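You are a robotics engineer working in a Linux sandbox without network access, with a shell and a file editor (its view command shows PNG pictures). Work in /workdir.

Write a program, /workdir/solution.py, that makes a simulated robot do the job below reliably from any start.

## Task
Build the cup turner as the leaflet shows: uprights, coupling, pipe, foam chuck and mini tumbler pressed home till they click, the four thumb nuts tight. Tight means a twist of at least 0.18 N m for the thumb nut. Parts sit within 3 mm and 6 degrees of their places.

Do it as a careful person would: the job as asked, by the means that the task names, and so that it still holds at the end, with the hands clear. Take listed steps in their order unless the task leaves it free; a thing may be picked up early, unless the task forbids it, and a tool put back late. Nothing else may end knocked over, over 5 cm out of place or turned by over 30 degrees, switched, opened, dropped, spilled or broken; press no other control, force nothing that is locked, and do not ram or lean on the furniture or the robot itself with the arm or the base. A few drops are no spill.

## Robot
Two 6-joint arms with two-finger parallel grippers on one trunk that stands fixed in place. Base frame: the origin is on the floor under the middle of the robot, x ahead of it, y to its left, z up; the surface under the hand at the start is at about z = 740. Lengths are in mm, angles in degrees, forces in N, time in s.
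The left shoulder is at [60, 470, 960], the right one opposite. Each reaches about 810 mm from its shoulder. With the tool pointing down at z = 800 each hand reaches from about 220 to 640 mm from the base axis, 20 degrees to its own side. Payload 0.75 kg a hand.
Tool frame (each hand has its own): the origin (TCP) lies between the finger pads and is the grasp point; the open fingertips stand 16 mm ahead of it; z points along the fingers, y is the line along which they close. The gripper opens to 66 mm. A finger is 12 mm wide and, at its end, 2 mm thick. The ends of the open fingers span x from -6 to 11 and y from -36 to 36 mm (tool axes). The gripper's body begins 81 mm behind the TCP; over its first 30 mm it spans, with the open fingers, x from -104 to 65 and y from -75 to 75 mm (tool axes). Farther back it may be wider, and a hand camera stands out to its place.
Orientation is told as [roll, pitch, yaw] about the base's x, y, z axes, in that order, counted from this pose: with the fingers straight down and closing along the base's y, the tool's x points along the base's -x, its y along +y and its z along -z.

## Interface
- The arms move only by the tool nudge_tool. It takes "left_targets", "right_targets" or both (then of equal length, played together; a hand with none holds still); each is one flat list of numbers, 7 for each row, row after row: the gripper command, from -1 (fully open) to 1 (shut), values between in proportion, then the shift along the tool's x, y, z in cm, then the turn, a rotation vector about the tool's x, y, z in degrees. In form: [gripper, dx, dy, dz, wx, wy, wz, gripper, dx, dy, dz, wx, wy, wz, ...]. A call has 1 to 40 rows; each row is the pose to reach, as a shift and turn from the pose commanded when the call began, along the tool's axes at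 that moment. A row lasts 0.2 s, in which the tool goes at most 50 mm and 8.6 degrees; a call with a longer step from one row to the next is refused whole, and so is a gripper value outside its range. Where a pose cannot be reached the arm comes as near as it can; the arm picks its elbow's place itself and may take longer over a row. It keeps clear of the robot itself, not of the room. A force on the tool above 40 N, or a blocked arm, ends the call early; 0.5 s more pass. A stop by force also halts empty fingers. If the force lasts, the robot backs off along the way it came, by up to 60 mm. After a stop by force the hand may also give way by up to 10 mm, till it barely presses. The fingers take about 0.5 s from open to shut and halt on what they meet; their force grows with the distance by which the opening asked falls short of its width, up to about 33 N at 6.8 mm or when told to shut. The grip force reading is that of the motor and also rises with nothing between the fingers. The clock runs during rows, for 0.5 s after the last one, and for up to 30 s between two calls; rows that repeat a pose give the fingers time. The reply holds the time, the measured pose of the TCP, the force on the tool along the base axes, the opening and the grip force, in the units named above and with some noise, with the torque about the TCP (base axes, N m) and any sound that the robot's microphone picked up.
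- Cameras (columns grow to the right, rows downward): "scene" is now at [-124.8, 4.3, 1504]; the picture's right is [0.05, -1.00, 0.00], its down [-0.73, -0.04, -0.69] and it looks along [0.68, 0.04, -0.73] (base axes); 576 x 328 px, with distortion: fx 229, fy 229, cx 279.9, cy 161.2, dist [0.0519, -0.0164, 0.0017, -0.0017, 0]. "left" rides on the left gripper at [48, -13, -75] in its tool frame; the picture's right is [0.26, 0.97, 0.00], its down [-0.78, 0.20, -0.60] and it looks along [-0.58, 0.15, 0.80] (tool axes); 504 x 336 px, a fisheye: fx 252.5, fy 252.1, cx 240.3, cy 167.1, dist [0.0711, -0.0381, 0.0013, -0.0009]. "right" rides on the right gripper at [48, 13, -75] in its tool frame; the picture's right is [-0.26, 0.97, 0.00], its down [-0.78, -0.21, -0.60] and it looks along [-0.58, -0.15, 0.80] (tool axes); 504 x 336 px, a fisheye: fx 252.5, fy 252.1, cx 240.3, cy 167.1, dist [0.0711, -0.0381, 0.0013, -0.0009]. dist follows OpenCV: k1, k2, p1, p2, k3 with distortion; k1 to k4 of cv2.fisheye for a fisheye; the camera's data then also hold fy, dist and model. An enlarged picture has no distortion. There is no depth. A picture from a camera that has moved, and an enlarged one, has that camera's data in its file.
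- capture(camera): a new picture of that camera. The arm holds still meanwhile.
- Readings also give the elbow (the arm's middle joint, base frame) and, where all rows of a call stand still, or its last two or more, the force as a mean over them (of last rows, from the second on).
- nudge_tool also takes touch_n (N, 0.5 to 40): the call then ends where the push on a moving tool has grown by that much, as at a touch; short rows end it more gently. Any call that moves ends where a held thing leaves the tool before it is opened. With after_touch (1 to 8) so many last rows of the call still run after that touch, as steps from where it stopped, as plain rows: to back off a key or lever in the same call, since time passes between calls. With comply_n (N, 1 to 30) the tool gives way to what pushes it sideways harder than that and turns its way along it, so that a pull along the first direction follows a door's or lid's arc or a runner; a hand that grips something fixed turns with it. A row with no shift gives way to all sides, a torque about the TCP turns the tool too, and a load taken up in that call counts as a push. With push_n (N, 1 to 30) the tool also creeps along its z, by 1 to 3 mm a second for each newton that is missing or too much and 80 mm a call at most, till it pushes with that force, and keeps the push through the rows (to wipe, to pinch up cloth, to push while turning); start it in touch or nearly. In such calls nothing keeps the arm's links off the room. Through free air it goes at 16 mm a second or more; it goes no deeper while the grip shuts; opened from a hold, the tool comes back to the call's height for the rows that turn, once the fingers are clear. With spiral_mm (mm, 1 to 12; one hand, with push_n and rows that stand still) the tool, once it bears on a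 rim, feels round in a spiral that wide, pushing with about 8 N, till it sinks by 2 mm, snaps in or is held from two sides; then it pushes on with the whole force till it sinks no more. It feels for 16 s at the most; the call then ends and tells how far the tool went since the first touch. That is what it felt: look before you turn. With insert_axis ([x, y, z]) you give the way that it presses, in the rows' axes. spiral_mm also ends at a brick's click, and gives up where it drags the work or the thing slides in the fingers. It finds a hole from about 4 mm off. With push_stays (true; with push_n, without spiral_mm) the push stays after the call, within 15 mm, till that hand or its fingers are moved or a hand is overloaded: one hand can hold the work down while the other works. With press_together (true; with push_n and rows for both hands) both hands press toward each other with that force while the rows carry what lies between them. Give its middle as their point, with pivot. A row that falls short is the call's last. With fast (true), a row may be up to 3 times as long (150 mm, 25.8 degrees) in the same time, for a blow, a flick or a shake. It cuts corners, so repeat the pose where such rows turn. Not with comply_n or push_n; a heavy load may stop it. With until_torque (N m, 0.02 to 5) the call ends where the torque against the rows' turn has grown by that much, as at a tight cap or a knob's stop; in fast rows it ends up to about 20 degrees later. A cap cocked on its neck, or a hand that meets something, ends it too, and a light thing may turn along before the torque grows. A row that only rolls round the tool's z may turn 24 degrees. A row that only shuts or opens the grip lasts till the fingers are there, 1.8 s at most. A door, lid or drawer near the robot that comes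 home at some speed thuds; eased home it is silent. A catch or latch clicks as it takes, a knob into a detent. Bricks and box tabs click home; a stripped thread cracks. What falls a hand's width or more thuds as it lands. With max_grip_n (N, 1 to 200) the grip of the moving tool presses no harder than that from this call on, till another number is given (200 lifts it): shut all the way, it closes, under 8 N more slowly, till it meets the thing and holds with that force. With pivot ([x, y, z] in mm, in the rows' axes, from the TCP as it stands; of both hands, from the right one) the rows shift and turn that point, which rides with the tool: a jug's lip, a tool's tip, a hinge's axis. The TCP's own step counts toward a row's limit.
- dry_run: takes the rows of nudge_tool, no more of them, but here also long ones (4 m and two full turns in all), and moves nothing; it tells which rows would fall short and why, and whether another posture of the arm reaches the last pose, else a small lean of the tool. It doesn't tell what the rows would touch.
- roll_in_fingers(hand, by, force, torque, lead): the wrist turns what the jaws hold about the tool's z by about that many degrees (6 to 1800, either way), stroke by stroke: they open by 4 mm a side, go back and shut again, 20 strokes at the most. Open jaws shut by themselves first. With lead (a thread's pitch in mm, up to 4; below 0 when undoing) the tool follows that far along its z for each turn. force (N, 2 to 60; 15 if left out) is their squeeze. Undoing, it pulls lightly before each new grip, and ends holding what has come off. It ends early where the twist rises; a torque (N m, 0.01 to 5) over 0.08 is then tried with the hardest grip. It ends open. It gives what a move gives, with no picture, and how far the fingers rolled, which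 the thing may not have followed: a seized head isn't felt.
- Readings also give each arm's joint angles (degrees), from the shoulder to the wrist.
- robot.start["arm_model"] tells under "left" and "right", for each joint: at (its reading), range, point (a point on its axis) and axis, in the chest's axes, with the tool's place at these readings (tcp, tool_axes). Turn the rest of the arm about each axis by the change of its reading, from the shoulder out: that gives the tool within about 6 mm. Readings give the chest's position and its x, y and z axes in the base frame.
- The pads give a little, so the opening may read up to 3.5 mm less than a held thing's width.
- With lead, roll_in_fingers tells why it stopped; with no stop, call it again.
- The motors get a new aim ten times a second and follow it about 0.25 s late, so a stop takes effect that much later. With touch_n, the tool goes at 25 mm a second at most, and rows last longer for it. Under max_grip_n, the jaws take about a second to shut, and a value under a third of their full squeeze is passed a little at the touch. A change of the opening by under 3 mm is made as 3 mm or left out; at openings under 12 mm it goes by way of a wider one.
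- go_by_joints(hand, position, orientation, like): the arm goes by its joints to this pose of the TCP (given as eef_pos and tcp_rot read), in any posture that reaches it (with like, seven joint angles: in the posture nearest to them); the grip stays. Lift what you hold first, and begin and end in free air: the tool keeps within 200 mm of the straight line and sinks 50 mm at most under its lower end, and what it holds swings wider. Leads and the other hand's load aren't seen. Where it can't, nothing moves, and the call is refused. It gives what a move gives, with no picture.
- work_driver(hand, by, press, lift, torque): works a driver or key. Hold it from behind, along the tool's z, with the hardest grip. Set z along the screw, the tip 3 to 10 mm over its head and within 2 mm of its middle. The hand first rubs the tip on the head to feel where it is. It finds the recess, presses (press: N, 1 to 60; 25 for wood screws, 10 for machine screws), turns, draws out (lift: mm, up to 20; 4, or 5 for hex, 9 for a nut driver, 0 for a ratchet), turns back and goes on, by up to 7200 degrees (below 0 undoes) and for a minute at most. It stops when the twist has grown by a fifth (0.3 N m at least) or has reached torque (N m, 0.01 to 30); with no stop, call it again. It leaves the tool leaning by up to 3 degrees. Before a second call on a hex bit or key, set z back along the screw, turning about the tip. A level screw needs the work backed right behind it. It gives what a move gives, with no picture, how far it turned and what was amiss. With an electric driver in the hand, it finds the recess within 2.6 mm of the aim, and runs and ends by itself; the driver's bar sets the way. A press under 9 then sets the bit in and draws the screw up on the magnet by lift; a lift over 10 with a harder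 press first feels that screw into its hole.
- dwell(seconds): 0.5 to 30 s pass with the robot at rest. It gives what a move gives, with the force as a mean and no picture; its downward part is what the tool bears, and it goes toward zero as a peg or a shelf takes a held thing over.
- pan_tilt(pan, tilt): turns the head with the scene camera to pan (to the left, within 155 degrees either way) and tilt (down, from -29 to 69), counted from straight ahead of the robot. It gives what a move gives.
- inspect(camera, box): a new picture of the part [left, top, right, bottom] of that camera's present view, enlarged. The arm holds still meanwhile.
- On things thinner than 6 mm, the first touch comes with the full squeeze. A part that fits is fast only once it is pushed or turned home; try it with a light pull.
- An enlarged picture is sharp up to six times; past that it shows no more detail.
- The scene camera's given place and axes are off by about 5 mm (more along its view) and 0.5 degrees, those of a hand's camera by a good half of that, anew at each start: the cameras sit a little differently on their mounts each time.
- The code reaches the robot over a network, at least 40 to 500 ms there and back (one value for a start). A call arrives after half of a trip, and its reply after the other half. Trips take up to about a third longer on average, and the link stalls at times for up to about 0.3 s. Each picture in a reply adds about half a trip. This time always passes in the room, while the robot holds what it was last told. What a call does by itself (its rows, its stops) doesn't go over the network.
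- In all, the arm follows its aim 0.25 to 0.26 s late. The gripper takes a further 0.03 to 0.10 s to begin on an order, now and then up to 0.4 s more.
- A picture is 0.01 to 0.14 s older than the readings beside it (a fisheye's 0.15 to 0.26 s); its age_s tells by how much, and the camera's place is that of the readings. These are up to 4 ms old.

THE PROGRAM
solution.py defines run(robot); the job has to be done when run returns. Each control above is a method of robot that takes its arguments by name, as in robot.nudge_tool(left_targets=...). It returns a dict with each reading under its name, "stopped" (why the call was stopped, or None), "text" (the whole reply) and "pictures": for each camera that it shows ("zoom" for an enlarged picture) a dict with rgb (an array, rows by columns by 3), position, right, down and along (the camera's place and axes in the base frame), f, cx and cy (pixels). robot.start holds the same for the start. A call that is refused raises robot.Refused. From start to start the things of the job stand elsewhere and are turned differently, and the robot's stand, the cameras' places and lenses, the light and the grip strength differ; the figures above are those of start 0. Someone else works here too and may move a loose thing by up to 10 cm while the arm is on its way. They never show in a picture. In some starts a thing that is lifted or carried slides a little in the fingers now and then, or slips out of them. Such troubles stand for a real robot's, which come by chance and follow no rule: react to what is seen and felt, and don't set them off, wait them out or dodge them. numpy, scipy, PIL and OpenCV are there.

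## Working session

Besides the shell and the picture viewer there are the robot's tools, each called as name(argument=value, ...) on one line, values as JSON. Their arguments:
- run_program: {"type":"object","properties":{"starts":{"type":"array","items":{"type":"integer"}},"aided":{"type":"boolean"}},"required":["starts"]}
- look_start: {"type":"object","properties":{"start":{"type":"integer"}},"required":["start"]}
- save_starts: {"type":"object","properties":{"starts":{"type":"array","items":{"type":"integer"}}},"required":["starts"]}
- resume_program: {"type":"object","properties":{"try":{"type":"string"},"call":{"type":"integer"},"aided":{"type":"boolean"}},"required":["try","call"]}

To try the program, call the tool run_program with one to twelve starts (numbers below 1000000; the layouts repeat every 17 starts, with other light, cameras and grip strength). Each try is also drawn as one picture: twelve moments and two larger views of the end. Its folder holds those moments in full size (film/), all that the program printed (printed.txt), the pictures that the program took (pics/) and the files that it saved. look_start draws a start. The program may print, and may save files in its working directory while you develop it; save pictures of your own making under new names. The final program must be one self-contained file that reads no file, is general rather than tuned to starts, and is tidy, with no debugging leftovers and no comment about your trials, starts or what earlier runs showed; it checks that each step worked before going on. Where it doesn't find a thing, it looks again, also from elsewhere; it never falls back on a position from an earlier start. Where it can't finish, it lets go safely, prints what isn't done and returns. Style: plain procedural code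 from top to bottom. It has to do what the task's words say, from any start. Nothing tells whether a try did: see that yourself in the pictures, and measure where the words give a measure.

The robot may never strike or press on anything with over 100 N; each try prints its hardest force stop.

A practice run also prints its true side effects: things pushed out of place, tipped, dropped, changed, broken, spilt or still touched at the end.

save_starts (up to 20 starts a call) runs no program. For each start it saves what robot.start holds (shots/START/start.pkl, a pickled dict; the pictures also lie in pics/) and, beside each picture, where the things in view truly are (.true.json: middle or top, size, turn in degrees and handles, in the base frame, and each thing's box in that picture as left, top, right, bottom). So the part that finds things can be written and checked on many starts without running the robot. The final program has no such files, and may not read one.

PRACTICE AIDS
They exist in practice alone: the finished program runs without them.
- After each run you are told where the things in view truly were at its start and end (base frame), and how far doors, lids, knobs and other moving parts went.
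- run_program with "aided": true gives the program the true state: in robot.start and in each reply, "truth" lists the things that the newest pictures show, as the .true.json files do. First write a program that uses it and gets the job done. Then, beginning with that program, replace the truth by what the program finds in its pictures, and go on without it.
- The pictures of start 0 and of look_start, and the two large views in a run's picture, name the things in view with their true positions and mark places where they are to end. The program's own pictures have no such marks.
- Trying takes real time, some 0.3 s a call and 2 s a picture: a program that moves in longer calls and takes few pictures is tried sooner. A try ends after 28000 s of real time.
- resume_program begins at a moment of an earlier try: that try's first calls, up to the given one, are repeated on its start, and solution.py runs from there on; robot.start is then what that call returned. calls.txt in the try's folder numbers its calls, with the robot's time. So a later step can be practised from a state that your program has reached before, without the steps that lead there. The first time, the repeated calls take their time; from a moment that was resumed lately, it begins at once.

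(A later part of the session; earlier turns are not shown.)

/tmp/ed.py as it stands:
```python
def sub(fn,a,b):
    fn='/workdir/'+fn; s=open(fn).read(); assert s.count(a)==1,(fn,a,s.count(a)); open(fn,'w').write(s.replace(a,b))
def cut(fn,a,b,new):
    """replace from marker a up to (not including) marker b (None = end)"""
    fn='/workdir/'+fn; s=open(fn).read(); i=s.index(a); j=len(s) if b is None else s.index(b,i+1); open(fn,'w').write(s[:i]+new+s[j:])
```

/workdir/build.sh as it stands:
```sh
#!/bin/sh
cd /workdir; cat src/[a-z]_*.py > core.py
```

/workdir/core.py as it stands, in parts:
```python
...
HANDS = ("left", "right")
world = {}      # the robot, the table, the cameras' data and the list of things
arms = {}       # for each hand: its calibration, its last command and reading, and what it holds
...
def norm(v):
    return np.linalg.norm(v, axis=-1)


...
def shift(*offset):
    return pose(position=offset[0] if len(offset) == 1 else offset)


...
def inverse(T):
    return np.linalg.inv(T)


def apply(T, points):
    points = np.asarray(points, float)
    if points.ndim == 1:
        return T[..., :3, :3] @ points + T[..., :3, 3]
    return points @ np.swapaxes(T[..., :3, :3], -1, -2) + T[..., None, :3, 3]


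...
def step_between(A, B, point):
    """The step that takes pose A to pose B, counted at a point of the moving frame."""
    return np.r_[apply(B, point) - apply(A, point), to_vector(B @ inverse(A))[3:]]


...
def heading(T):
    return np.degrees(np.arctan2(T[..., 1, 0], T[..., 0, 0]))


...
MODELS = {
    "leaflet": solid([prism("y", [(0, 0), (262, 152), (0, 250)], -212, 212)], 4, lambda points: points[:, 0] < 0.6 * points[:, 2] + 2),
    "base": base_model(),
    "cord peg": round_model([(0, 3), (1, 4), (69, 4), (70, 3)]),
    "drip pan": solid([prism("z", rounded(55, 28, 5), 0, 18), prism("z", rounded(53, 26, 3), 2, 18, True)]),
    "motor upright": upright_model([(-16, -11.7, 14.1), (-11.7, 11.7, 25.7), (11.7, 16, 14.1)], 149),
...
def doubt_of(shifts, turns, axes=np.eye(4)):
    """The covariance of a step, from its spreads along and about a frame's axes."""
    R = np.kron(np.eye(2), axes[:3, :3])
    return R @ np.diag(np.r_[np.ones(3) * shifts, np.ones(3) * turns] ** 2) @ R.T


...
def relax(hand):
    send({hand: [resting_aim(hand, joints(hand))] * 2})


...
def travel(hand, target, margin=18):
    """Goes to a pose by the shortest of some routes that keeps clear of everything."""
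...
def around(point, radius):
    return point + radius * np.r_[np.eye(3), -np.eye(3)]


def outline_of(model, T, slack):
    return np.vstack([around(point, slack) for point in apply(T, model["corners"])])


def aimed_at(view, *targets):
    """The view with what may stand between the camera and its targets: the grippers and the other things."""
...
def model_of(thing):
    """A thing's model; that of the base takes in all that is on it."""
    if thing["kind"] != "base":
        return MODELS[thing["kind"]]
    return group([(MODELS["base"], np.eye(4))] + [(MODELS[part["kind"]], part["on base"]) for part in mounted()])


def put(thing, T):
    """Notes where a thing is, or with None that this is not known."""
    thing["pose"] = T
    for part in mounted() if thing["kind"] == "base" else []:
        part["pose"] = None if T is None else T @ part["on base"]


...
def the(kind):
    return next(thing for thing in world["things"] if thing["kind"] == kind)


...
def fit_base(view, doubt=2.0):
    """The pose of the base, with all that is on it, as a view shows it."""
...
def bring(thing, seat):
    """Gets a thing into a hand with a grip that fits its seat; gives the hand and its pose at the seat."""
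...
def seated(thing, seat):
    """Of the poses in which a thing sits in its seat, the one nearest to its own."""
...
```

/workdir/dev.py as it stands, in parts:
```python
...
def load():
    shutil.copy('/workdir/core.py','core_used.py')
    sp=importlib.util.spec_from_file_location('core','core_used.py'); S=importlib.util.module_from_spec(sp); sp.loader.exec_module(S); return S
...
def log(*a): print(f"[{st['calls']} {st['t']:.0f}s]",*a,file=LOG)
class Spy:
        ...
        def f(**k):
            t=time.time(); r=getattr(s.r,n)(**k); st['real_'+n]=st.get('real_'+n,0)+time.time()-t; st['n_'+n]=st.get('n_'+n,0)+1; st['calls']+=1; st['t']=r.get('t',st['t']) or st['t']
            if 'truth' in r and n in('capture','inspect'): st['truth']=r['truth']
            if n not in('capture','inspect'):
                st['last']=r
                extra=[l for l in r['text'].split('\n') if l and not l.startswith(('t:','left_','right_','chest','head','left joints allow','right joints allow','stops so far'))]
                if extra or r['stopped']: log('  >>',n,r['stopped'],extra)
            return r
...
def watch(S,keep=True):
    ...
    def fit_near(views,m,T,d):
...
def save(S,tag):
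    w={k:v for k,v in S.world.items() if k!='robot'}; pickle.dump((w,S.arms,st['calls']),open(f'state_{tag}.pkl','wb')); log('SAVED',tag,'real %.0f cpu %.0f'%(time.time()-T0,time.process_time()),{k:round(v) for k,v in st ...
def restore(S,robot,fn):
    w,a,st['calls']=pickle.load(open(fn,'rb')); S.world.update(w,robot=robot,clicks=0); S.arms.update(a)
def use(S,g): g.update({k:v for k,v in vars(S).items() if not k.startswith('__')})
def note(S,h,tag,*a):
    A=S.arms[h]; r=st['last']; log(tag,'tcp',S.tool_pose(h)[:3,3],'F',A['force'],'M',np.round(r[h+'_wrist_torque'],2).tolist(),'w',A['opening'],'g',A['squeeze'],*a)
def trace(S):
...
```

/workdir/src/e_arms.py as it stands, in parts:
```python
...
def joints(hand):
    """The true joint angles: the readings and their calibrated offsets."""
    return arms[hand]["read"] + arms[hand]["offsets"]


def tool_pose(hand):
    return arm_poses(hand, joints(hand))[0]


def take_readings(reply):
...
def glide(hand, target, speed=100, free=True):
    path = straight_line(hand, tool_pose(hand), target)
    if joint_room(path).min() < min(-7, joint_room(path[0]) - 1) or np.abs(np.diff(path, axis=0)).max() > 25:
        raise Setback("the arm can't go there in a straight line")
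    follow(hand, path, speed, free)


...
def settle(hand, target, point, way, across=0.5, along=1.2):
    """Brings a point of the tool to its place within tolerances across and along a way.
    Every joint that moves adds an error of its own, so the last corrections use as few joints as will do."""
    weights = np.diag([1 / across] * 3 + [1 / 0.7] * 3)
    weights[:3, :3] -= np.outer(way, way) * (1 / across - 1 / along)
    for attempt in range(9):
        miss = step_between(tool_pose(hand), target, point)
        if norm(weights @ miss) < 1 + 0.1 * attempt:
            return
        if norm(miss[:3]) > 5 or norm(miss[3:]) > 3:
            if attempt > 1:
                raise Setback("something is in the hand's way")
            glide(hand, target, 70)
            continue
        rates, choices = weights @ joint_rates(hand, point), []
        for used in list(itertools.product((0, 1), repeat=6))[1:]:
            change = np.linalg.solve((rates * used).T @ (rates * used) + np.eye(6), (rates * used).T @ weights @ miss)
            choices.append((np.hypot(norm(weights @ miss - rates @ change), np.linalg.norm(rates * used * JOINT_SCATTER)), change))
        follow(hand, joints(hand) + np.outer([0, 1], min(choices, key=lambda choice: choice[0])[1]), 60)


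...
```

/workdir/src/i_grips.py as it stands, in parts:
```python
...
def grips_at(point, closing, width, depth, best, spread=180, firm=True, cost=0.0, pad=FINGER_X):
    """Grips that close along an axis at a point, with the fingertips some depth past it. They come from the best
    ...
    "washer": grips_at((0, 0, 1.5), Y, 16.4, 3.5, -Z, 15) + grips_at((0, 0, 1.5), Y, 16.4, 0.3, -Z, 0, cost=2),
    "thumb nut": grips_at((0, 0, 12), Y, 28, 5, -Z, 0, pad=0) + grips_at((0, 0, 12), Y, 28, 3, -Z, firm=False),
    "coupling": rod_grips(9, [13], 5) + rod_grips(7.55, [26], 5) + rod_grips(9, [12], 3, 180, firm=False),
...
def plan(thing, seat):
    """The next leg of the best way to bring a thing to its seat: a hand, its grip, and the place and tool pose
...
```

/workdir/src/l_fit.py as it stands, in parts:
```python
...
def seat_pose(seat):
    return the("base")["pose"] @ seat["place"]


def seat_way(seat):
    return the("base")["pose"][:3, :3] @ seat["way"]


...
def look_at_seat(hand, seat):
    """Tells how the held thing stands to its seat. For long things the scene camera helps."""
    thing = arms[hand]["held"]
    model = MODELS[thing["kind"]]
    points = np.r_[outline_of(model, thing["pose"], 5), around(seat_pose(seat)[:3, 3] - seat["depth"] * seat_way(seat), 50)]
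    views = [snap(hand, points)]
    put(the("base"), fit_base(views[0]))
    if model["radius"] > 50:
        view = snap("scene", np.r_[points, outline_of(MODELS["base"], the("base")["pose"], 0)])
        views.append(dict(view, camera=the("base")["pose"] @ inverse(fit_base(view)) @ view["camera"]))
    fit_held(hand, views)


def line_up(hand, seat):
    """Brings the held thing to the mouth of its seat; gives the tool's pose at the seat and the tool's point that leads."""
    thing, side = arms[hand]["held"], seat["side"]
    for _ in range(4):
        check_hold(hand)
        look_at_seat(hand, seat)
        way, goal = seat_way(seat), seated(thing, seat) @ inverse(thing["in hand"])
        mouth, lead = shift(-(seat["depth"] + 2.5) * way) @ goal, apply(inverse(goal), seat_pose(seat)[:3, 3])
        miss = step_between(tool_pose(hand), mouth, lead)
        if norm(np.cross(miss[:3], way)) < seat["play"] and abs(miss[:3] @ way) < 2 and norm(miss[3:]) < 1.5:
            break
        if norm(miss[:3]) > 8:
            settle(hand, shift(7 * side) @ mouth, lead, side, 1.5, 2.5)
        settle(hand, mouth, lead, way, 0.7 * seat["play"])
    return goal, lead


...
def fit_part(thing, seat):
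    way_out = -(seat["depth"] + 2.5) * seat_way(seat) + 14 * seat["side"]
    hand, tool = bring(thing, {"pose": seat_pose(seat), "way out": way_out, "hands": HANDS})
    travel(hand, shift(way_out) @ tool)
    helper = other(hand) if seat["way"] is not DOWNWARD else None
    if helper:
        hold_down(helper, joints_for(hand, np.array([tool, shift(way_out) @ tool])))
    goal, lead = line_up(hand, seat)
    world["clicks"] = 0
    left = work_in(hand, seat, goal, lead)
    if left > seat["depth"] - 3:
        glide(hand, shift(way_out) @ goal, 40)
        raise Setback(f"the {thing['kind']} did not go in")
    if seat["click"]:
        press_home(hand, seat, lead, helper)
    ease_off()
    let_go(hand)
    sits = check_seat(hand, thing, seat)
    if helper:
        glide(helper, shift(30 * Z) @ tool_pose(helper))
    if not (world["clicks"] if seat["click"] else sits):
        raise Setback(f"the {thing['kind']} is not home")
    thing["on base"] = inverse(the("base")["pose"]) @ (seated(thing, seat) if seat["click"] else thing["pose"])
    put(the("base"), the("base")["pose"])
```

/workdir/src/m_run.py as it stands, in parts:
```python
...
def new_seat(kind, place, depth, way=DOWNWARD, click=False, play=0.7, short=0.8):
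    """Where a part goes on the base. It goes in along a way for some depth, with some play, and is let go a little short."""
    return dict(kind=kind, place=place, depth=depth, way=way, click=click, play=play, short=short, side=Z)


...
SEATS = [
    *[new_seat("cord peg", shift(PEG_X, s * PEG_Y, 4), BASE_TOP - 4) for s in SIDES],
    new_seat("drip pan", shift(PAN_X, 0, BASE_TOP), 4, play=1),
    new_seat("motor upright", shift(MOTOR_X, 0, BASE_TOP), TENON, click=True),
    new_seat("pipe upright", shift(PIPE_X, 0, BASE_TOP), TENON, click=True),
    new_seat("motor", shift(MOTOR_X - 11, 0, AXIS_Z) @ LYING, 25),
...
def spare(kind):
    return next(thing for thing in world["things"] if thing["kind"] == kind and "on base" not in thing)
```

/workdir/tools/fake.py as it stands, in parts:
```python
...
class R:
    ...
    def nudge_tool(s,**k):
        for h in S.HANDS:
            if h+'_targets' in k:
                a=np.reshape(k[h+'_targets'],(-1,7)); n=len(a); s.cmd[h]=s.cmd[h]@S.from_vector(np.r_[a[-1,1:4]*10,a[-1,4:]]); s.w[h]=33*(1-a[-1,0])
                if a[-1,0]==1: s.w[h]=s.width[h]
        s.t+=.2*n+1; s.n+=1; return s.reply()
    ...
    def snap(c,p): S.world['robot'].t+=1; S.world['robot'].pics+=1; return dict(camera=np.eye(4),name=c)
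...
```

```bash
cd /workdir; cat runs/018_start0/log.txt | cut -c1-200
```

```text
[170 0s] ['stopped', 'text', 't', 'left_eef_pos', 'left_tcp_rot', 'left_force', 'left_wrist_torque', 'left_gripper_width', 'left_grip_force', 'left_joint angles', 'left_elbow', 'right_eef_pos', 'right
[170 0s] ===== pipe upright
[170 0s] PLAN pipe upright left w 20 firm here tcp [525.7 430.7 834.4] z [-0.0, 0.0, -1.0] x [-1.0, -0.03, 0.0] 0.2s
[173 356s]   #1 pipe upright left sc 0.67 su 4 [-4.2 -1.6  2.3 -0.  -0.2  0.1] 0.2s
[174 359s]   settle 1 [ 0.2 -0.3  0.4  0.2 -0.   0.2]
[176 363s]   settle 1 [-0.4  0.7  0.1 -0.1  0.2 -0.2]
[177 365s]   shut tcp [521.4 429.7 837.1] F [1.1 0.  0.2] M [0.08, 0.2, -0.03] w 19.1 g 33.6
[178 367s] PLAN pipe upright left w 20 firm seat tcp [331.8 105.  831.5] z [-0.01, 0.01, -1.0] x [-1.0, -0.0, 0.01] 0.2s
[180 372s]   #2 base+ left sc 0.65 su 1 [ 0.3 -1.1  0.7  0.3  0.1  0.1] 0.3s
[181 372s]   #3 base+ scene sc 0.74 su 1 [-0.5  0.9  0.3  0.1  0.3 -0.1] 0.3s
[181 372s]   #5 pipe upright left+scene sc 0.57 su 10 [-0.4 -0.5 -3.3  0.2  0.7  0.2] 0.3s
[181 372s]   #7 pipe upright left+scene sc 0.58 su 2 [-0.3 -0.3 -4.4  0.1  0.5  0.1] 0.5s
[184 380s]   settle 3 [-0.3  1.  -0.6 -0.2  0.2  0.1]
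[191 391s]   settle 7 [ 0.5  0.   0.9  0.1 -0.1 -0.1]
[192 391s]   #8 base+ left sc 0.66 su 0 [-0.   0.1  0.5  0.2  0.1  0.1] 0.3s
[193 391s]   #9 base+ scene sc 0.73 su 1 [-0.4  0.6  0.2  0.1  0.3 -0.2] 0.7s
[193 391s]   #11 pipe upright left+scene sc 0.59 su 1 [ 0.1  0.3 -0.5  0.1 -0.2 -0.2] 1.1s
[193 391s]   #13 pipe upright left+scene sc 0.59 su 2 [ 0.1  0.4 -0.9  0.1 -0.5 -0.3] 1.4s
[198 405s]   settle 5 [-0.2 -0.1 -0.5  0.5  0.  -0. ]
[199 405s]   #14 base+ left sc 0.66 su 0 [ 0.3 -0.3  0.5  0.1  0.1  0. ] 0.4s
[200 405s]   #15 base+ scene sc 0.73 su 1 [-0.5  0.7  0.2  0.1  0.3 -0.2] 0.4s
[200 405s]   #17 pipe upright left+scene sc 0.56 su 0 [-0.   0.2 -0.1  0.  -0.3 -0.1] 0.6s
[200 405s]   #19 pipe upright left+scene sc 0.57 su 1 [ 0.1  0.2 -0.4  0.  -0.4 -0.1] 0.7s
[204 416s]   work_in left 2.0 tcp [332.5 104.5 837.7] F [-2.4  2.   3.7] M [-0.01, 0.02, 0.0] w 19.1 g 33.1
[207 420s]   >> nudge_tool None ['heard: snap']
[207 420s]   pressed tcp [331.9 105.  836.6] F [ 2.7 -3.3 20.2] M [0.17, 0.19, 0.07] w 19.1 g 33.0 [-0.4 -0.1  0.9]
[211 426s]   #20 base+ left sc 0.70 su 1 [-0.3  0.3  0.3  0.2  0.1 -0.1] 0.4s
[211 426s]   #21 pipe upright left sc 0.61 su 0 [-0.3 -0.3  0.3  0.1  0.5  0.1] 0.3s
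[211 426s]   check_seat True [ 0.2 -0.7  0.3 -0.5  0.1  0.1]
[211 426s] SAVED 4 real 145 cpu 11 {'real_nudge_tool': 72, 'n_nudge_tool': 33, 'real_inspect': 14, 'n_inspect': 8}
[211 426s] ===== motor
[211 426s] PLAN motor left w 22 firm here tcp [525.3 362.3 801.3] z [-0.0, 0.0, -1.0] x [-1.0, -0.02, 0.0] 0.4s
[213 431s]   #22 motor left sc 0.56 su 4 [-1.7  0.   2.9  0.  -0.   0.8] 0.3s
[215 436s]   settle 2 [ 0.  -0.5 -1.2 -0.1 -0.  -0.1]
[217 440s]   settle 1 [ 0.1  0.4 -0.7  0.2  0.1  0.2]
[218 441s]   shut tcp [523.7 362.5 803.7] F [-1.5  0.6  0. ] M [-0.03, -0.12, -0.02] w 21.1 g 33.5
[219 444s] PLAN motor left w 22 firm seat tcp [331.4 222.1 865.9] z [-0.0, 0.0, -1.0] x [-1.0, -0.0, 0.0] 0.6s
[221 448s]   #23 base+ left sc 0.63 su 1 [ 0.3 -0.2 -0.1  0.1 -0.3 -0.1] 0.3s
[221 448s]   #24 motor left sc 0.59 su 0 [ 0.1  0.  -0.1 -0.4 -0.1 -0.3] 0.3s
[221 448s]   #25 motor left sc 0.59 su 0 [ 0.1  0.  -0.1 -0.4  1.2 -0.3] 0.4s
[222 452s]   settle 1 [ 0.5 -0.  -1.1  0.1 -0.   0.1]
[223 454s]   settle 1 [-0.1 -0.2 -0.4 -0.1  0.  -0.1]
[224 454s]   #26 base+ left sc 0.57 su 1 [-1.  -0.3  0.6 -0.   0.1  0. ] 0.4s
[224 454s]   #27 motor left sc 0.59 su 0 [-0.   0.  -0.   0.  -0.2  0. ] 0.4s
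[224 454s]   #28 motor left sc 0.59 su 0 [-0. -0. -0.  0. -3. -0.] 0.6s
[228 464s]   work_in left 0.4 tcp [331.  222.2 866.4] F [ 1.2 -1.2  3.3] M [0.12, 0.11, 0.02] w 21.1 g 33.1
[232 469s]   #29 base+ left sc 0.56 su 0 [ 0.   0.2 -0.   0.2  0.1 -0. ] 0.4s
[232 469s]   #30 motor left sc 0.60 su 0 [-0.5  0.1  0.9  0.   0.3  0.3] 0.3s
[232 469s]   check_seat True [-0.9 -0.6 -0.1 -0.3  0.  -0. ]
[232 469s] SAVED 5 real 197 cpu 16 {'real_nudge_tool': 111, 'n_nudge_tool': 50, 'real_inspect': 21, 'n_inspect': 12}
[232 469s] ===== motor clamp
[232 469s] PLAN motor clamp left w 32 firm here tcp [392.4 536.2 788.7] z [-0.06, -0.1, -0.99] x [-0.51, -0.85, 0.11] 0.3s
[234 475s]   #31 motor clamp left sc 0.88 su 2 [-3.2 -1.7  3.1 -0.6 -0.8  0.2] 0.3s
[235 478s]   settle 1 [ 1.5  0.2  0.3  0.  -0.   0.1]
[238 484s]   settle 2 [ 0.7  0.3  0.6  0.2  0.  -0.2]
[239 485s]   shut tcp [389.4 534.6 792.6] F [ 0.7  0.2 -0.2] M [0.04, -0.15, 0.02] w 31.0 g 33.5
[240 488s] PLAN motor clamp left w 32 firm seat tcp [331.5 222.  885.9] z [0.0, 0.0, -1.0] x [-1.0, -0.0, -0.0] 0.2s
[242 492s]   #32 base+ left sc 0.68 su 1 [ 0.5  0.3 -1.1  0.3  0.1  0.1] 0.3s
[243 492s]   #33 base+ scene sc 0.72 su 0 [ 0.1 -0.3  0.1  0.2  0.2 -0.1] 0.5s
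[243 492s]   #35 motor clamp left+scene sc 0.70 su 2 [ 0.2  0.3 -0.   0.8 -0.7  0. ] 0.6s
[244 496s]   settle 1 [-0.5 -1.2 -1.5 -0.   0.1  0. ]
[247 501s]   settle 3 [-0.3 -0.4 -0.1  0.1  0.1 -0.2]
[248 501s]   #36 base+ left sc 0.62 su 0 [-0.6  0.1  0.3  0.1  0.1 -0.4] 0.3s
[249 501s]   #37 base+ scene sc 0.72 su 1 [ 0.8 -0.5  0.2  0.1  0.3  0.3] 0.3s
[249 501s]   #39 motor clamp left+scene sc 0.51 su 0 [ 0.4  0.1 -0.2  0.2  0.2 -0.1] 0.4s
[249 501s]   #41 motor clamp left+scene sc 0.54 su 1 [-2.   0.2  3.5 -0.1 -0.4  0. ] 0.5s
[254 513s]   settle 5 [ 0.2  0.1 -0.3  0.9  0.2  0. ]
[255 513s]   #42 base+ left sc 0.65 su 2 [ 0.7 -0.5 -0.8  0.3  0.3  0.3] 0.3s
[256 513s]   #43 base+ scene sc 0.72 su 1 [ 0.4 -0.4  0.2  0.1  0.3  0. ] 0.4s
[256 513s]   #45 motor clamp left+scene sc 0.69 su 0 [-0.   0.1  0.   0.3  0.1  0. ] 0.5s
[265 530s]   settle 9 [ 0.4  0.6  1.2  0.7  0.2 -0. ]
[266 530s]   #46 base+ left sc 0.61 su 2 [ 0.6 -0.7 -0.8  0.3  0.3  0.1] 0.2s
[267 530s]   #47 base+ scene sc 0.72 su 1 [ 0.3 -0.1  0.2  0.2  0.3 -0.1] 0.4s
[267 530s]   #49 motor clamp left+scene sc 0.73 su 0 [ 0.   0.  -0.  -0.1 -0.1 -0. ] 0.5s
[272 541s]   settle 5 [-0.3 -0.1  1.   0.3  0.  -0. ]
[279 555s]   work_in left 0.5 tcp [331.7 222.4 886.1] F [ 0.2 -2.   8.5] M [0.33, 0.28, 0.03] w 30.7 g 32.5
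[283 560s]   #50 base+ left sc 0.56 su 1 [ 0.4 -0.2 -0.6  0.4  0.2  0. ] 0.3s
[283 560s]   #51 motor clamp left sc 0.76 su 0 [ 0.5  0.   0.2 -0.2 -0.2  0.2] 0.5s
[283 560s]   check_seat True [-0.1 -0.5  0.2 -0.2  0.2  0.2]
[283 560s] SAVED 6 real 286 cpu 24 {'real_nudge_tool': 178, 'n_nudge_tool': 91, 'real_inspect': 35, 'n_inspect': 22}
[283 560s] ===== washer
[283 560s] Traceback (most recent call last):
  File "solution.py", line 10, in run
    seat=SEATS[k]; log('=====',seat['kind']); S.fit_part(spare(seat['kind']),seat); dev.save(S,str(k))
                                              ~~~~~~~~~~^^^^^^^^^^^^^^^^^^^^^^^^^^
  File "/workdir/runs/018_start0/core_used.py", line 1717, in fit_part
    hand, tool = bring(thing, {"pose": seat_pose(seat), "way out": way_out, "hands": HANDS})
                 ~~~~~^^^^^^^^^^^^^^^^^^^^^^^^^^^^^^^^^^^^^^^^^^^^^^^^^^^^^^^^^^^^^^^^^^^^^^
  File "/workdir/runs/018_start0/core_used.py", line 1487, in bring
    hand, grip, place, tool = plan(thing, seat)
                              ~~~~^^^^^^^^^^^^^
  File "/workdir/dev.py", line 68, in plan
    t=time.process_time(); r=pl(th,seat); h,g,p,T=r
                             ~~^^^^^^^^^
  File "/workdir/runs/018_start0/core_used.py", line 1365, in plan
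    raise Setback(f"no grip on the {thing['kind']} leads to its place")
core.Setback: no grip on the washer leads to its place

[283 560s] SAVED fail real 289 cpu 26 {'real_nudge_tool': 178, 'n_nudge_tool': 91, 'real_inspect': 35, 'n_inspect': 22}
```

```bash
cd /workdir
cp /tmp/ed.py tools/ed.py
python3 - <<'EOF'
import sys; sys.path.insert(0,'/tmp')
from ed import *
sub('src/l_fit.py','''        if norm(np.cross(miss[:3], way)) < seat["play"] and abs(miss[:3] @ way) < 2 and norm(miss[3:]) < 1.5:
            break
        if norm(miss[:3]) > 8:
            settle(hand, shift(7 * side) @ mouth, lead, side, 1.5, 2.5)
        settle(hand, mouth, lead, way, 0.7 * seat["play"])
''','''        if norm(np.cross(miss[:3], way)) < 1.5 * seat["play"] and abs(miss[:3] @ way) < 3 and norm(miss[3:]) < 2:
            break
        if norm(miss[:2]) > 5 or norm(miss[3:]) > 5:
            glide(hand, shift(8 * Z) @ mouth, 60)
        settle(hand, mouth, lead, way, seat["play"], 1.8)
''')
sub('src/l_fit.py','thing, side = arms[hand]["held"], seat["side"]','thing = arms[hand]["held"]')
sub('src/l_fit.py','''    way_out = -(seat["depth"] + 2.5) * seat_way(seat) + 14 * seat["side"]
    hand, tool = bring(thing, {"pose": seat_pose(seat), "way out": way_out, "hands": HANDS})
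''','''    way_out = -(seat["depth"] + 2.5 - seat["short"]) * seat_way(seat) + 14 * Z
    hand, tool = bring(thing, {"pose": shift(-seat["short"] * seat_way(seat)) @ seat_pose(seat), "way out": way_out, "hands": HANDS})
''')
sub('src/m_run.py',', short=short, side=Z)',', short=short)')
sub('src/e_arms.py','[1 / 0.7] * 3','[1 / 1.0] * 3')
EOF
./build.sh
cat > solution.py <<'EOF'
import sys; sys.path.insert(0,'/workdir')
import dev,pickle,traceback; from dev import log,np
def run(robot):
    S=dev.load(); dev.watch(S); dev.trace(S); robot=dev.Spy(robot); dev.restore(S,robot,'/workdir/runs/018_start0/state_6.pkl'); dev.use(S,globals())
    try:
        for k in (7,8):
            seat=SEATS[k]; log('=====',seat['kind']); S.fit_part(spare(seat['kind']),seat); dev.save(S,str(k))
        seat=SEATS[9]
        nuts=[t for t in world['things'] if t['kind']=='thumb nut']; log([(t['pose'][:3,3],t['pose'][2,2].round(2)) for t in nuts])
        thing=max(nuts,key=lambda t:t['pose'][2,3])
        way_out=(seat['depth']+2.5+14)*Z
        hand,tool=bring(thing,{"pose":seat_pose(seat),"way out":way_out,"hands":HANDS})
        travel(hand,shift(way_out)@tool)
        goal,lead=line_up(hand,seat); dev.save(S,'nut')
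        def where(tag): dev.note(S,hand,tag,step_between(goal,tool_pose(hand),lead)[:3],'j5 %.0f'%joints(hand)[5])
        for d in (13,10):
            glide(hand,shift(d*Z)@goal,20,False); where(f'd{d}')
        for by in (360,1800,1800):
            r=take_readings(robot.roll_in_fingers(hand=hand,by=by,force=15,torque=0.3,lead=1)); where(f'roll{by}')
            arms[hand]['held']=None
            v=snap('scene',around(seat_pose(seat)[:3,3],60)); S.fit_near([aimed_at(v,thing)],MODELS['thumb nut'],shift(max(0,step_between(goal,tool_pose(hand),lead)[2])*Z)@seat_pose(seat),doubt_of((1,1,4),(2,2,20)))
        dev.save(S,'end')
    except Exception: log(traceback.format_exc()); dev.save(S,'fail')
EOF
```

```text
(no output)
```

resume_program(try="runs/018_start0", call=283)

```text
start 0: the program ran to its end; ended at 646 s after 44 calls; force stops 0; side effects: none; picture: runs/019_start0/film.png
truly, at the start (base frame, mm): turner base middle [481.0, 73.0, 753.0], turned -114.0 degrees; motor clamp middle [390.0, 530.0, 764.0], turned -31.0 degrees; thick washer middle [308.0, 497.0, 760.0], turned 91.0 degrees; thick washer middle [309.0, 443.0, 760.0], turned 91.0 degrees; pipe clamp middle [401.0, 426.0, 760.0], turned -89.0 degrees; thick washer middle [310.0, 389.0, 760.0], turned 91.0 degrees; thick washer middle [311.0, 335.0, 760.0], turned 91.0 degrees; gear motor middle [523.0, 351.0, 777.0], turned -180.0 degrees; drip pan middle [406.0, -212.0, 758.0], turned -95.0 degrees; cord peg middle [396.0, -317.0, 786.0], turned 85.0 degrees; cord peg middle [393.0, -353.0, 786.0], turned 85.0 degrees; motor upright middle [520.0, 500.0, 823.0], turned -89.0 degrees; thumb nut middle [340.0, -174.0, 762.0], turned 85.0 degrees; thumb nut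 middle [306.0, -130.0, 749.0], turned 86.0 degrees; pipe upright middle [521.0, 428.0, 816.0], turned -89.0 degrees; thumb nut middle [330.0, -282.0, 762.0], turned 85.0 degrees
truly, at the end (base frame, mm): turner base middle [328.0, 99.0, 753.0], turned -90.0 degrees; motor clamp middle [329.0, 223.0, 859.0], turned -90.0 degrees; thick washer middle [368.0, 223.0, 879.0], turned 91.0 degrees; thick washer middle [288.0, 224.0, 879.0], turned 90.0 degrees; pipe clamp middle [401.0, 426.0, 760.0], turned -89.0 degrees; thick washer middle [310.0, 389.0, 760.0], turned 91.0 degrees; thick washer middle [311.0, 335.0, 760.0], turned 91.0 degrees; gear motor middle [328.0, 213.0, 841.0], turned 3.0 degrees; drip pan middle [406.0, -212.0, 758.0], turned -95.0 degrees; cord peg middle [396.0, -317.0, 786.0], turned 85.0 degrees; cord peg middle [393.0, -353.0, 786.0], turned 85.0 degrees; motor upright middle [328.0, 224.0, 820.0], turned -90.0 degrees; thumb nut middle [340.0, -174.0, 762.0], turned 85.0 degrees; thumb nut middle [306.0, -130.0, 749.0], turned 86.0 degrees; pipe upright middle [328.0, 107.0, 814.0], turned -90.0 degrees; thumb nut middle [330.0, -282.0, 762.0], turned 85.0 degrees
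```

```bash
cd /workdir; cat runs/019_start0/log.txt | cut -c1-330
```

```text
[283 0s] ===== washer
[283 0s] PLAN washer left w 16.4 firm here tcp [310.4 497.8 772.3] z [0.0, 0.0, -1.0] x [-1.0, -0.02, -0.0] 0.3s
[285 565s]   #1 washer left sc 0.55 su 7 [-3.3 -1.8  3.5 -0.2 -1.   0.3] 0.4s
[286 568s]   settle 1 [ 0.2 -0.4  1.5  0.1 -0.1 -0.1]
[287 570s]   settle 0 [-0.2 -0.1 -0.2  0.1 -0.   0.1]
[288 572s]   shut tcp [307.  495.9 775.7] F [-1.3  0.  -0.1] M [0.03, 0.01, 0.01] w 15.8 g 32.7
[289 574s] PLAN washer left w 16.4 firm seat tcp [370.8 222.5 894.8] z [-0.0, 0.01, -1.0] x [-1.0, -0.0, 0.0] 0.3s
[291 578s]   #2 base+ left sc 0.66 su 3 [ 0.1 -1.  -1.   0.5 -0.  -0.1] 0.4s
[291 578s]   #3 washer left sc 0.59 su 4 [ 0.6  0.1 -0.9 -0.2  3.3  0. ] 0.1s
[291 578s]   #4 washer left sc 0.60 su 0 [ 0.6  0.1 -0.9 -0.1  3.7  0. ] 0.2s
[294 585s]   settle 3 [ 0.  -0.3 -0.2 -0.4 -0.3  0.1]
[295 585s]   #5 base+ left sc 0.67 su 3 [ 0.9 -0.9 -0.6  0.5  0.5  0.1] 0.4s
[295 585s]   #6 washer left sc 0.61 su 0 [-0.   0.   0.   0.3  0.6 -0. ] 0.1s
[296 588s]   settle 1 [-0.6 -0.1  0.1  0.1 -0.5 -0.1]
[297 588s]   #7 base+ left sc 0.70 su 3 [ 0.5 -0.4 -0.6  0.5  0.4  0. ] 0.5s
[297 588s]   #8 washer left sc 0.61 su 1 [ 0.1  0.2 -0.2  0.4  0.1 -0. ] 0.1s
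[300 595s]   work_in left 2.1 tcp [369.6 222.  894.2] F [-2.5  2.1  3.3] M [-0.03, -0.04, -0.01] w 15.8 g 33.2
[304 600s]   #9 base+ left sc 0.66 su 1 [ 0.2 -1.1  0.   0.2  0.3 -0. ] 0.5s
[304 600s]   #10 washer left sc 0.66 su 1 [-0.   0.4 -0.  -1.3 -1.2 -0. ] 0.1s
[304 600s]   check_seat True [-0.4  0.  -0.   1.2 -1.3  0. ]
[304 600s] SAVED 7 real 279 cpu 6 {'real_nudge_tool': 39, 'n_nudge_tool': 16, 'real_inspect': 8, 'n_inspect': 5}
[304 600s] ===== washer
[304 600s] PLAN washer left w 16.4 firm here tcp [311.6 443.6 772.3] z [0.0, 0.0, -1.0] x [-1.0, -0.02, -0.0] 0.4s
[306 605s]   #11 washer left sc 0.51 su 2 [-2.2 -1.5  1.7  0.2 -0.2  0.2] 0.2s
[307 608s]   settle 1 [-0.3  0.5 -0.1 -0.1 -0.1 -0.3]
[310 614s]   settle 2 [ 0.3  1.   0.4  0.2 -0.3  0. ]
[311 615s]   shut tcp [309.6 442.4 774.3] F [ 1.  -0.5 -0.3] M [0.04, 0.08, 0.0] w 15.8 g 33.5
[312 618s] PLAN washer left w 16.4 firm seat tcp [291.8 221.6 895.9] z [-0.0, 0.0, -1.0] x [-1.0, -0.0, 0.0] 0.4s
[314 622s]   #12 base+ left sc 0.57 su 1 [-0.3 -0.1  0.2  0.2  0.3 -0. ] 0.4s
[314 622s]   #13 washer left sc 0.55 su 2 [ 0.6  0.1  0.1 -0.   2.2  0. ] 0.2s
[314 622s]   #14 washer left sc 0.56 su 0 [ 0.4  0.   0.5 -0.   3.3 -0. ] 0.2s
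[316 627s]   settle 2 [-0.6 -0.2  0.6 -0.3  0.   0.3]
[317 627s]   #15 base+ left sc 0.54 su 3 [ 1.7 -0.2 -1.4  0.4  0.3  0.2] 0.5s
[317 627s]   #16 washer left sc 0.55 su 0 [-0.1 -0.   0.2  0.2  0.7 -0. ] 0.1s
[317 627s]   #17 washer left sc 0.55 su 0 [-0.2 -0.1  0.5  0.2  1.2 -0. ] 0.3s
[319 632s]   settle 2 [-0.1 -0.5 -0.5 -0.4  0.6 -0. ]
[320 632s]   #18 base+ left sc 0.53 su 1 [ 0.1 -1.2  0.2  0.   0.2 -0.1] 0.4s
[320 632s]   #19 washer left sc 0.53 su 0 [-0.  -0.   0.1  0.1  0.2  0. ] 0.1s
[320 632s]   #20 washer left sc 0.52 su 0 [ 0.4  0.1 -0.2  0.2 -3.3 -0. ] 0.2s
[323 639s]   work_in left 2.8 tcp [291.2 221.2 894.3] F [-1.2  1.5  8.9] M [0.1, 0.03, -0.01] w 15.8 g 33.0
[327 644s]   #21 base+ left sc 0.60 su 0 [-0.1  0.4 -0.6  0.2  0.1 -0.1] 0.5s
[327 644s]   #22 washer left sc 0.66 su 1 [ 0.9  0.2 -1.  -1.   0.3  0. ] 0.1s
[327 644s]   check_seat True [-0.2  0.9 -1.  -0.3 -1.   0. ]
[327 644s] SAVED 8 real 335 cpu 11 {'real_nudge_tool': 82, 'n_nudge_tool': 34, 'real_inspect': 16, 'n_inspect': 10}
[327 644s] [(array([ 332.6, -282.1,  751.7]), np.float64(1.0)), (array([ 340.9, -176.1,  751.7]), np.float64(1.0)), (array([ 307.4, -132.3,  738.5]), np.float64(0.99)), (array([ 356.5, -397.3,  753.1]), np.float64(0.06))]
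[327 644s] Traceback (most recent call last):
  File "solution.py", line 12, in run
    hand,tool=bring(thing,{"pose":seat_pose(seat),"way out":way_out,"hands":HANDS})
              ~~~~~^^^^^^^^^^^^^^^^^^^^^^^^^^^^^^^^^^^^^^^^^^^^^^^^^^^^^^^^^^^^^^^^
  File "/workdir/runs/019_start0/core_used.py", line 1487, in bring
    hand, grip, place, tool = plan(thing, seat)
                              ~~~~^^^^^^^^^^^^^
  File "/workdir/dev.py", line 68, in plan
    t=time.process_time(); r=pl(th,seat); h,g,p,T=r
                             ~~^^^^^^^^^
  File "/workdir/runs/019_start0/core_used.py", line 1365, in plan
    raise Setback(f"no grip on the {thing['kind']} leads to its place")
core.Setback: no grip on the thumb nut leads to its place

[327 644s] SAVED fail real 342 cpu 18 {'real_nudge_tool': 82, 'n_nudge_tool': 34, 'real_inspect': 16, 'n_inspect': 10}
```

```bash
cd /workdir; python3 - <<'EOF'
import sys; sys.path.insert(0,'/tmp')
from ed import *
sub('src/i_grips.py','''    "thumb nut": grips_at((0, 0, 12), Y, 28, 5, -Z, 0, pad=0) + grips_at((0, 0, 12), Y, 28, 3, -Z, firm=False),''','''    "thumb nut": grips_at((0, 0, 12), Y, 27, 5, -Z, 0, pad=0) + grips_at((0, 0, 12), Y, 27, 3, -Z, firm=False)
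                 + grips_at((0, 0, 12), X, 31, 3, -Z, firm=False, cost=1),''')
sub('solution.py',"thing=max(nuts,key=lambda t:t['pose'][2,3])","thing=nuts[1]")
sub('solution.py',"018_start0/state_6","019_start0/state_8")
sub('solution.py',"for k in (7,8):","for k in ():")
EOF
./build.sh; cat > /tmp/d.py <<'EOF'
import sys; sys.path.insert(0,'/workdir')
import dev, core as S, numpy as np
dev.trace(S); dev.restore(S,None,'/workdir/runs/019_start0/state_8.pkl')
seat=S.SEATS[9]
for th in S.world['things']:
    if th['kind']=='thumb nut':
        print(th['pose'].round(2).tolist())
        try: S.plan(th,{"pose":S.seat_pose(seat),"way out":30*S.Z,"hands":S.HANDS})
        except S.Setback as e: print(e)
EOF
python3 /tmp/d.py
```

```text
[[0.56, -0.83, 0.02, 332.6], [0.83, 0.55, -0.07, -282.14], [0.04, 0.05, 1.0, 751.66], [0.0, 0.0, 0.0, 1.0]]
[327 0s] PLAN thumb nut right w 27  here tcp [ 334.8 -281.3  776.7] z [-0.02, 0.07, -1.0] x [-0.56, -0.83, -0.04] 1.8s
[[0.58, -0.81, 0.09, 340.95], [0.81, 0.58, 0.03, -176.15], [-0.07, 0.06, 1.0, 751.71], [0.0, 0.0, 0.0, 1.0]]
[327 0s] PLAN thumb nut right w 27  here tcp [ 346.2 -175.8  776.3] z [-0.09, -0.03, -1.0] x [-0.99, 0.1, 0.09] 1.7s
[[0.55, -0.83, 0.08, 307.41], [0.82, 0.55, 0.15, -132.25], [-0.16, -0.02, 0.99, 738.46], [0.0, 0.0, 0.0, 1.0]]
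[327 0s] PLAN thumb nut right w 27  here tcp [ 312.3 -128.8  762.9] z [-0.08, -0.15, -0.99] x [-1.0, 0.07, 0.07] 1.9s
[[-0.99, 0.05, -0.11, 356.49], [-0.12, -0.06, 0.99, -397.34], [0.04, 1.0, 0.06, 753.06], [0.0, 0.0, 0.0, 1.0]]
[327 0s] PLAN thumb nut right w 31  here tcp [ 356.4 -392.3  765.2] z [-0.07, 0.31, -0.95] x [-0.1, 0.94, 0.32] 6.5s
```

resume_program(try="runs/019_start0", call=327)

```text
start 0: the program ran to its end; ended at 890 s after 34 calls; force stops 0; side effects: none; picture: runs/020_start0/film.png
truly, at the start (base frame, mm): turner base middle [481.0, 73.0, 753.0], turned -114.0 degrees; motor clamp middle [390.0, 530.0, 764.0], turned -31.0 degrees; thick washer middle [308.0, 497.0, 760.0], turned 91.0 degrees; thick washer middle [309.0, 443.0, 760.0], turned 91.0 degrees; pipe clamp middle [401.0, 426.0, 760.0], turned -89.0 degrees; thick washer middle [310.0, 389.0, 760.0], turned 91.0 degrees; thick washer middle [311.0, 335.0, 760.0], turned 91.0 degrees; gear motor middle [523.0, 351.0, 777.0], turned -180.0 degrees; drip pan middle [406.0, -212.0, 758.0], turned -95.0 degrees; cord peg middle [396.0, -317.0, 786.0], turned 85.0 degrees; cord peg middle [393.0, -353.0, 786.0], turned 85.0 degrees; motor upright middle [520.0, 500.0, 823.0], turned -89.0 degrees; thumb nut middle [340.0, -174.0, 762.0], turned 85.0 degrees; thumb nut middle [306.0, -130.0, 749.0], turned 86.0 degrees; pipe upright middle [521.0, 428.0, 816.0], turned -89.0 degrees; thumb nut middle [330.0, -282.0, 762.0], turned 85.0 degrees
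truly, at the end (base frame, mm): turner base middle [330.0, 102.0, 753.0], turned -89.0 degrees; motor clamp middle [328.0, 227.0, 859.0], turned -89.0 degrees; thick washer middle [368.0, 228.0, 879.0], turned 96.0 degrees; thick washer middle [288.0, 227.0, 879.0], turned 91.0 degrees; pipe clamp middle [401.0, 426.0, 760.0], turned -89.0 degrees; thick washer middle [310.0, 389.0, 760.0], turned 91.0 degrees; thick washer middle [311.0, 335.0, 760.0], turned 91.0 degrees; gear motor middle [328.0, 217.0, 841.0], turned 1.0 degrees; drip pan middle [406.0, -212.0, 758.0], turned -95.0 degrees; cord peg middle [396.0, -317.0, 786.0], turned 85.0 degrees; cord peg middle [393.0, -353.0, 786.0], turned 85.0 degrees; motor upright middle [328.0, 227.0, 820.0], turned -89.0 degrees; thumb nut middle [368.0, 228.0, 888.0], turned 22.0 degrees; thumb nut middle [306.0, -130.0, 749.0], turned 86.0 degrees; pipe upright middle [329.0, 110.0, 814.0], turned -89.0 degrees; thumb nut middle [330.0, -282.0, 762.0], turned 85.0 degrees
```

```bash
cd /workdir; cat runs/020_start0/log.txt | cut -c1-400
```

```text
[327 0s] [(array([ 332.6, -282.1,  751.7]), np.float64(1.0)), (array([ 340.9, -176.1,  751.7]), np.float64(1.0)), (array([ 307.4, -132.3,  738.5]), np.float64(0.99)), (array([ 356.5, -397.3,  753.1]), np.float64(0.06))]
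[327 0s] PLAN thumb nut right w 27  here tcp [ 346.2 -175.8  776.3] z [-0.09, -0.03, -1.0] x [-0.99, 0.1, 0.09] 1.9s
[330 654s]   #1 thumb nut right sc 0.76 su 9 [ 1.1  1.5 -1.8  1.2 -5.   0.4] 0.3s
[331 658s]   settle 1 [-0.9 -0.6  0.2 -0.1  0.1 -0.1]
[333 662s]   settle 1 [-0.4  0.1 -0.5  0.2 -0.  -0.1]
[334 663s]   shut tcp [ 345.5 -174.6  774.6] F [-0.9 -0.9 -0.1] M [0.06, -0.11, 0.03] w 25.7 g 33.3
[335 666s] PLAN thumb nut right w 27  stop tcp [279.4 -43.2 784.9] z [0.0, -0.0, -1.0] x [-1.0, -0.0, -0.0] 1.9s
[337 670s]   #2 thumb nut right sc 0.65 su 4 [ 0.9 -0.5  1.1  0.1 -0.3  0.2] 0.1s
[338 673s]   settle 1 [-0.2 -0.6 -0.8 -0.1  0.1  0. ]
[341 679s] PLAN thumb nut left w 27 firm here tcp [277.1 -42.4 781.5] z [0.0, 0.0, -1.0] x [0.5, 0.87, 0.0] 0.4s
[344 688s]   #3 thumb nut left sc 0.73 su 3 [-1.8 -3.8 -1.4 -0.5  0.5 -0.1] 0.2s
[345 691s]   settle 1 [ 1.2  0.6 -0.5  0.1  0.2  0.1]
[347 694s]   settle 1 [-0.6  0.3 -0.6  0.2 -0.1 -0.1]
[348 696s]   shut tcp [274.9 -46.6 779.7] F [ 0.9 -2.4 -0.1] M [0.09, -0.01, 0.02] w 25.7 g 33.7
[349 698s] PLAN thumb nut left w 27 firm seat tcp [368.2 221.6 901.9] z [-0.0, 0.01, -1.0] x [-0.0, 1.0, 0.01] 0.5s
[351 702s]   #4 base+ left sc 0.51 su 2 [-0.1  0.1  1.3  0.5  0.2  0. ] 0.3s
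[351 702s]   #5 thumb nut left sc 0.57 su 4 [ 0.5  0.3  1.1  0.1  0.  -0.4] 0.1s
[351 702s]   #6 thumb nut left sc 0.57 su 3 [ 0.5  0.4  1.1  0.2  0.1 -0.4] 0.2s
[352 706s]   settle 1 [-0.3 -0.  -1.   0.1 -0.1  0.2]
[353 706s]   #7 base+ left sc 0.43 su 1 [ 0.5 -1.   1.3  0.2  0.   0. ] 0.3s
[353 706s]   #8 thumb nut left sc 0.60 su 0 [ 0.1 -0.  -0.2  0.  -0.4 -0. ] 0.1s
[353 706s]   #9 thumb nut left sc 0.60 su 0 [ 0.1 -0.  -0.2  0.  -0.4 -0. ] 0.2s
[353 706s] SAVED nut real 175 cpu 9 {'real_nudge_tool': 61, 'n_nudge_tool': 21, 'real_inspect': 9, 'n_inspect': 5}
[354 709s] d13 tcp [367.3 222.2 914.9] F [-0.7  0.6 -1.6] M [-0.11, -0.09, -0.01] w 25.7 g 33.1 [-0.3  0.9 11.9] j5 51
[355 711s] d10 tcp [367.9 222.1 912.4] F [ 2.3 -1.3  0.7] M [-0.03, -0.05, 0.0] w 25.7 g 33.0 [0.4 0.8 9.3] j5 51
[356 752s]   >> roll_in_fingers None ['fingers rolled: 360.0', 'strokes: 4']
[356 752s] roll360 tcp [367.  222.3 909.9] F [-1.2  1.2 -0.9] M [-0.11, -0.11, -0.03] w 66.0 g 0.1 [-0.5  0.8  6.9] j5 49
[357 752s]   #10 thumb nut scene sc 0.72 su 4 [-0.7  1.3 -2.8 -1.8  1.9  2. ] 0.2s
[358 818s]   >> roll_in_fingers None ['fingers rolled: 1000.0', 'strokes: 7']
[358 818s] roll1800 tcp [369.2 223.5 908.7] F [-1.2  0.9 -1.3] M [-0.03, 0.03, 0.06] w 41.6 g 0.1 [1.4 1.1 5.7] j5 146
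[359 818s]   #11 thumb nut scene sc 0.60 su 5 [-0.4  0.8 -3.4 -2.4  1.3 23.1] 0.3s
[360 889s]   >> roll_in_fingers None ['fingers rolled: 900.0', 'strokes: 6']
[360 889s] roll1800 tcp [366.8 226.5 901.1] F [-0.1  0.4 -0.5] M [-0.05, -0.11, 0.0] w 61.7 g 0.0 [-1.1  4.  -1.9] j5 153
[361 889s]   #12 thumb nut scene sc 0.26 su 3 [-0.6  1.3  0.2 -0.7 -0.8 17.4] 0.3s
[361 889s] SAVED end real 381 cpu 10 {'real_nudge_tool': 68, 'n_nudge_tool': 23, 'real_inspect': 14, 'n_inspect': 8, 'real_roll_in_fingers': 193, 'n_roll_in_fingers': 3}
```

```bash
cd /workdir
cat > solution.py <<'EOF'
import sys; sys.path.insert(0,'/workdir')
import dev,pickle,traceback; from dev import log,np
def run(robot):
    S=dev.load(); dev.watch(S); dev.trace(S); robot=dev.Spy(robot); dev.restore(S,robot,'/workdir/runs/020_start0/state_nut.pkl'); dev.use(S,globals())
    try:
        seat=SEATS[9]; hand='left'; A=arms[hand]; thing=A['held']
        goal=seated(thing,seat)@inverse(thing['in hand']); lead=apply(inverse(goal),seat_pose(seat)[:3,3])
        def where(tag): dev.note(S,hand,tag,step_between(goal,tool_pose(hand),lead)[:3],'j5 %.1f'%A['read'][5],'dq',(A['read']-A['aim']).round(1))
        def see(d):
            v=snap('scene',outline_of(model_of(the('base')),the('base')['pose'],0)); put(the('base'),fit_base(v))
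            v=snap('scene',around(seat_pose(seat)[:3,3],60)); f=S.fit_near([aimed_at(v,thing)],MODELS['thumb nut'],shift(d*Z)@seat_pose(seat),doubt_of((.5,.5,3),(1,1,20))); log('   nut height',(inverse(seat_pose(seat))@f['pose'])[:3,3],'base',heading(the('base')['pose']).round(1))
        for d in (12,8,5,2):
            glide(hand,shift(d*Z)@goal,25,False); where(f'd{d}')
        see(5)
        relax(hand); A['held']=None
        def roll(by,grip,step=23,**k):
            n=int(np.ceil(abs(by)/step)); rows=[[grip,0,0,0,0,0,0]]+[[grip,0,0,0,0,0,by*(i+1)/n] for i in range(n)]
            r=take_readings(robot.nudge_tool(left_targets=np.ravel(rows).tolist(),**k)); A['grip']=grip
            if r['stopped']: log(r['text'][:0]); A['aim'][5]=A['read'][5]
            else: A['aim'][5]+=by
            return r
        op=1-41/33
        by=60*int((155-A['read'][5])/60)
        for k in range(10):
            r=roll(by,1,until_torque=0.1); where(f'stroke{k} {by}')
            if r['stopped']: break
            roll(-300,op); by=300; where('   back')
            if k%2==0: see(3)
        see(0)
        roll(0.01,op); where('open'); roll(-60,op); roll(0.01,1); where('shut')
        for k in range(14):
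            roll(4,1,2); take_readings(robot.dwell(seconds=.5)); dev.st['last']; where(f'tighten{k}')
            if k%4==3: see(0)
        print(dev.st['last']['text'])
        roll(0.01,op); see(0)
        dev.save(S,'end')
    except Exception: log(traceback.format_exc()); dev.save(S,'fail')
EOF
```

```text
(no output)
```

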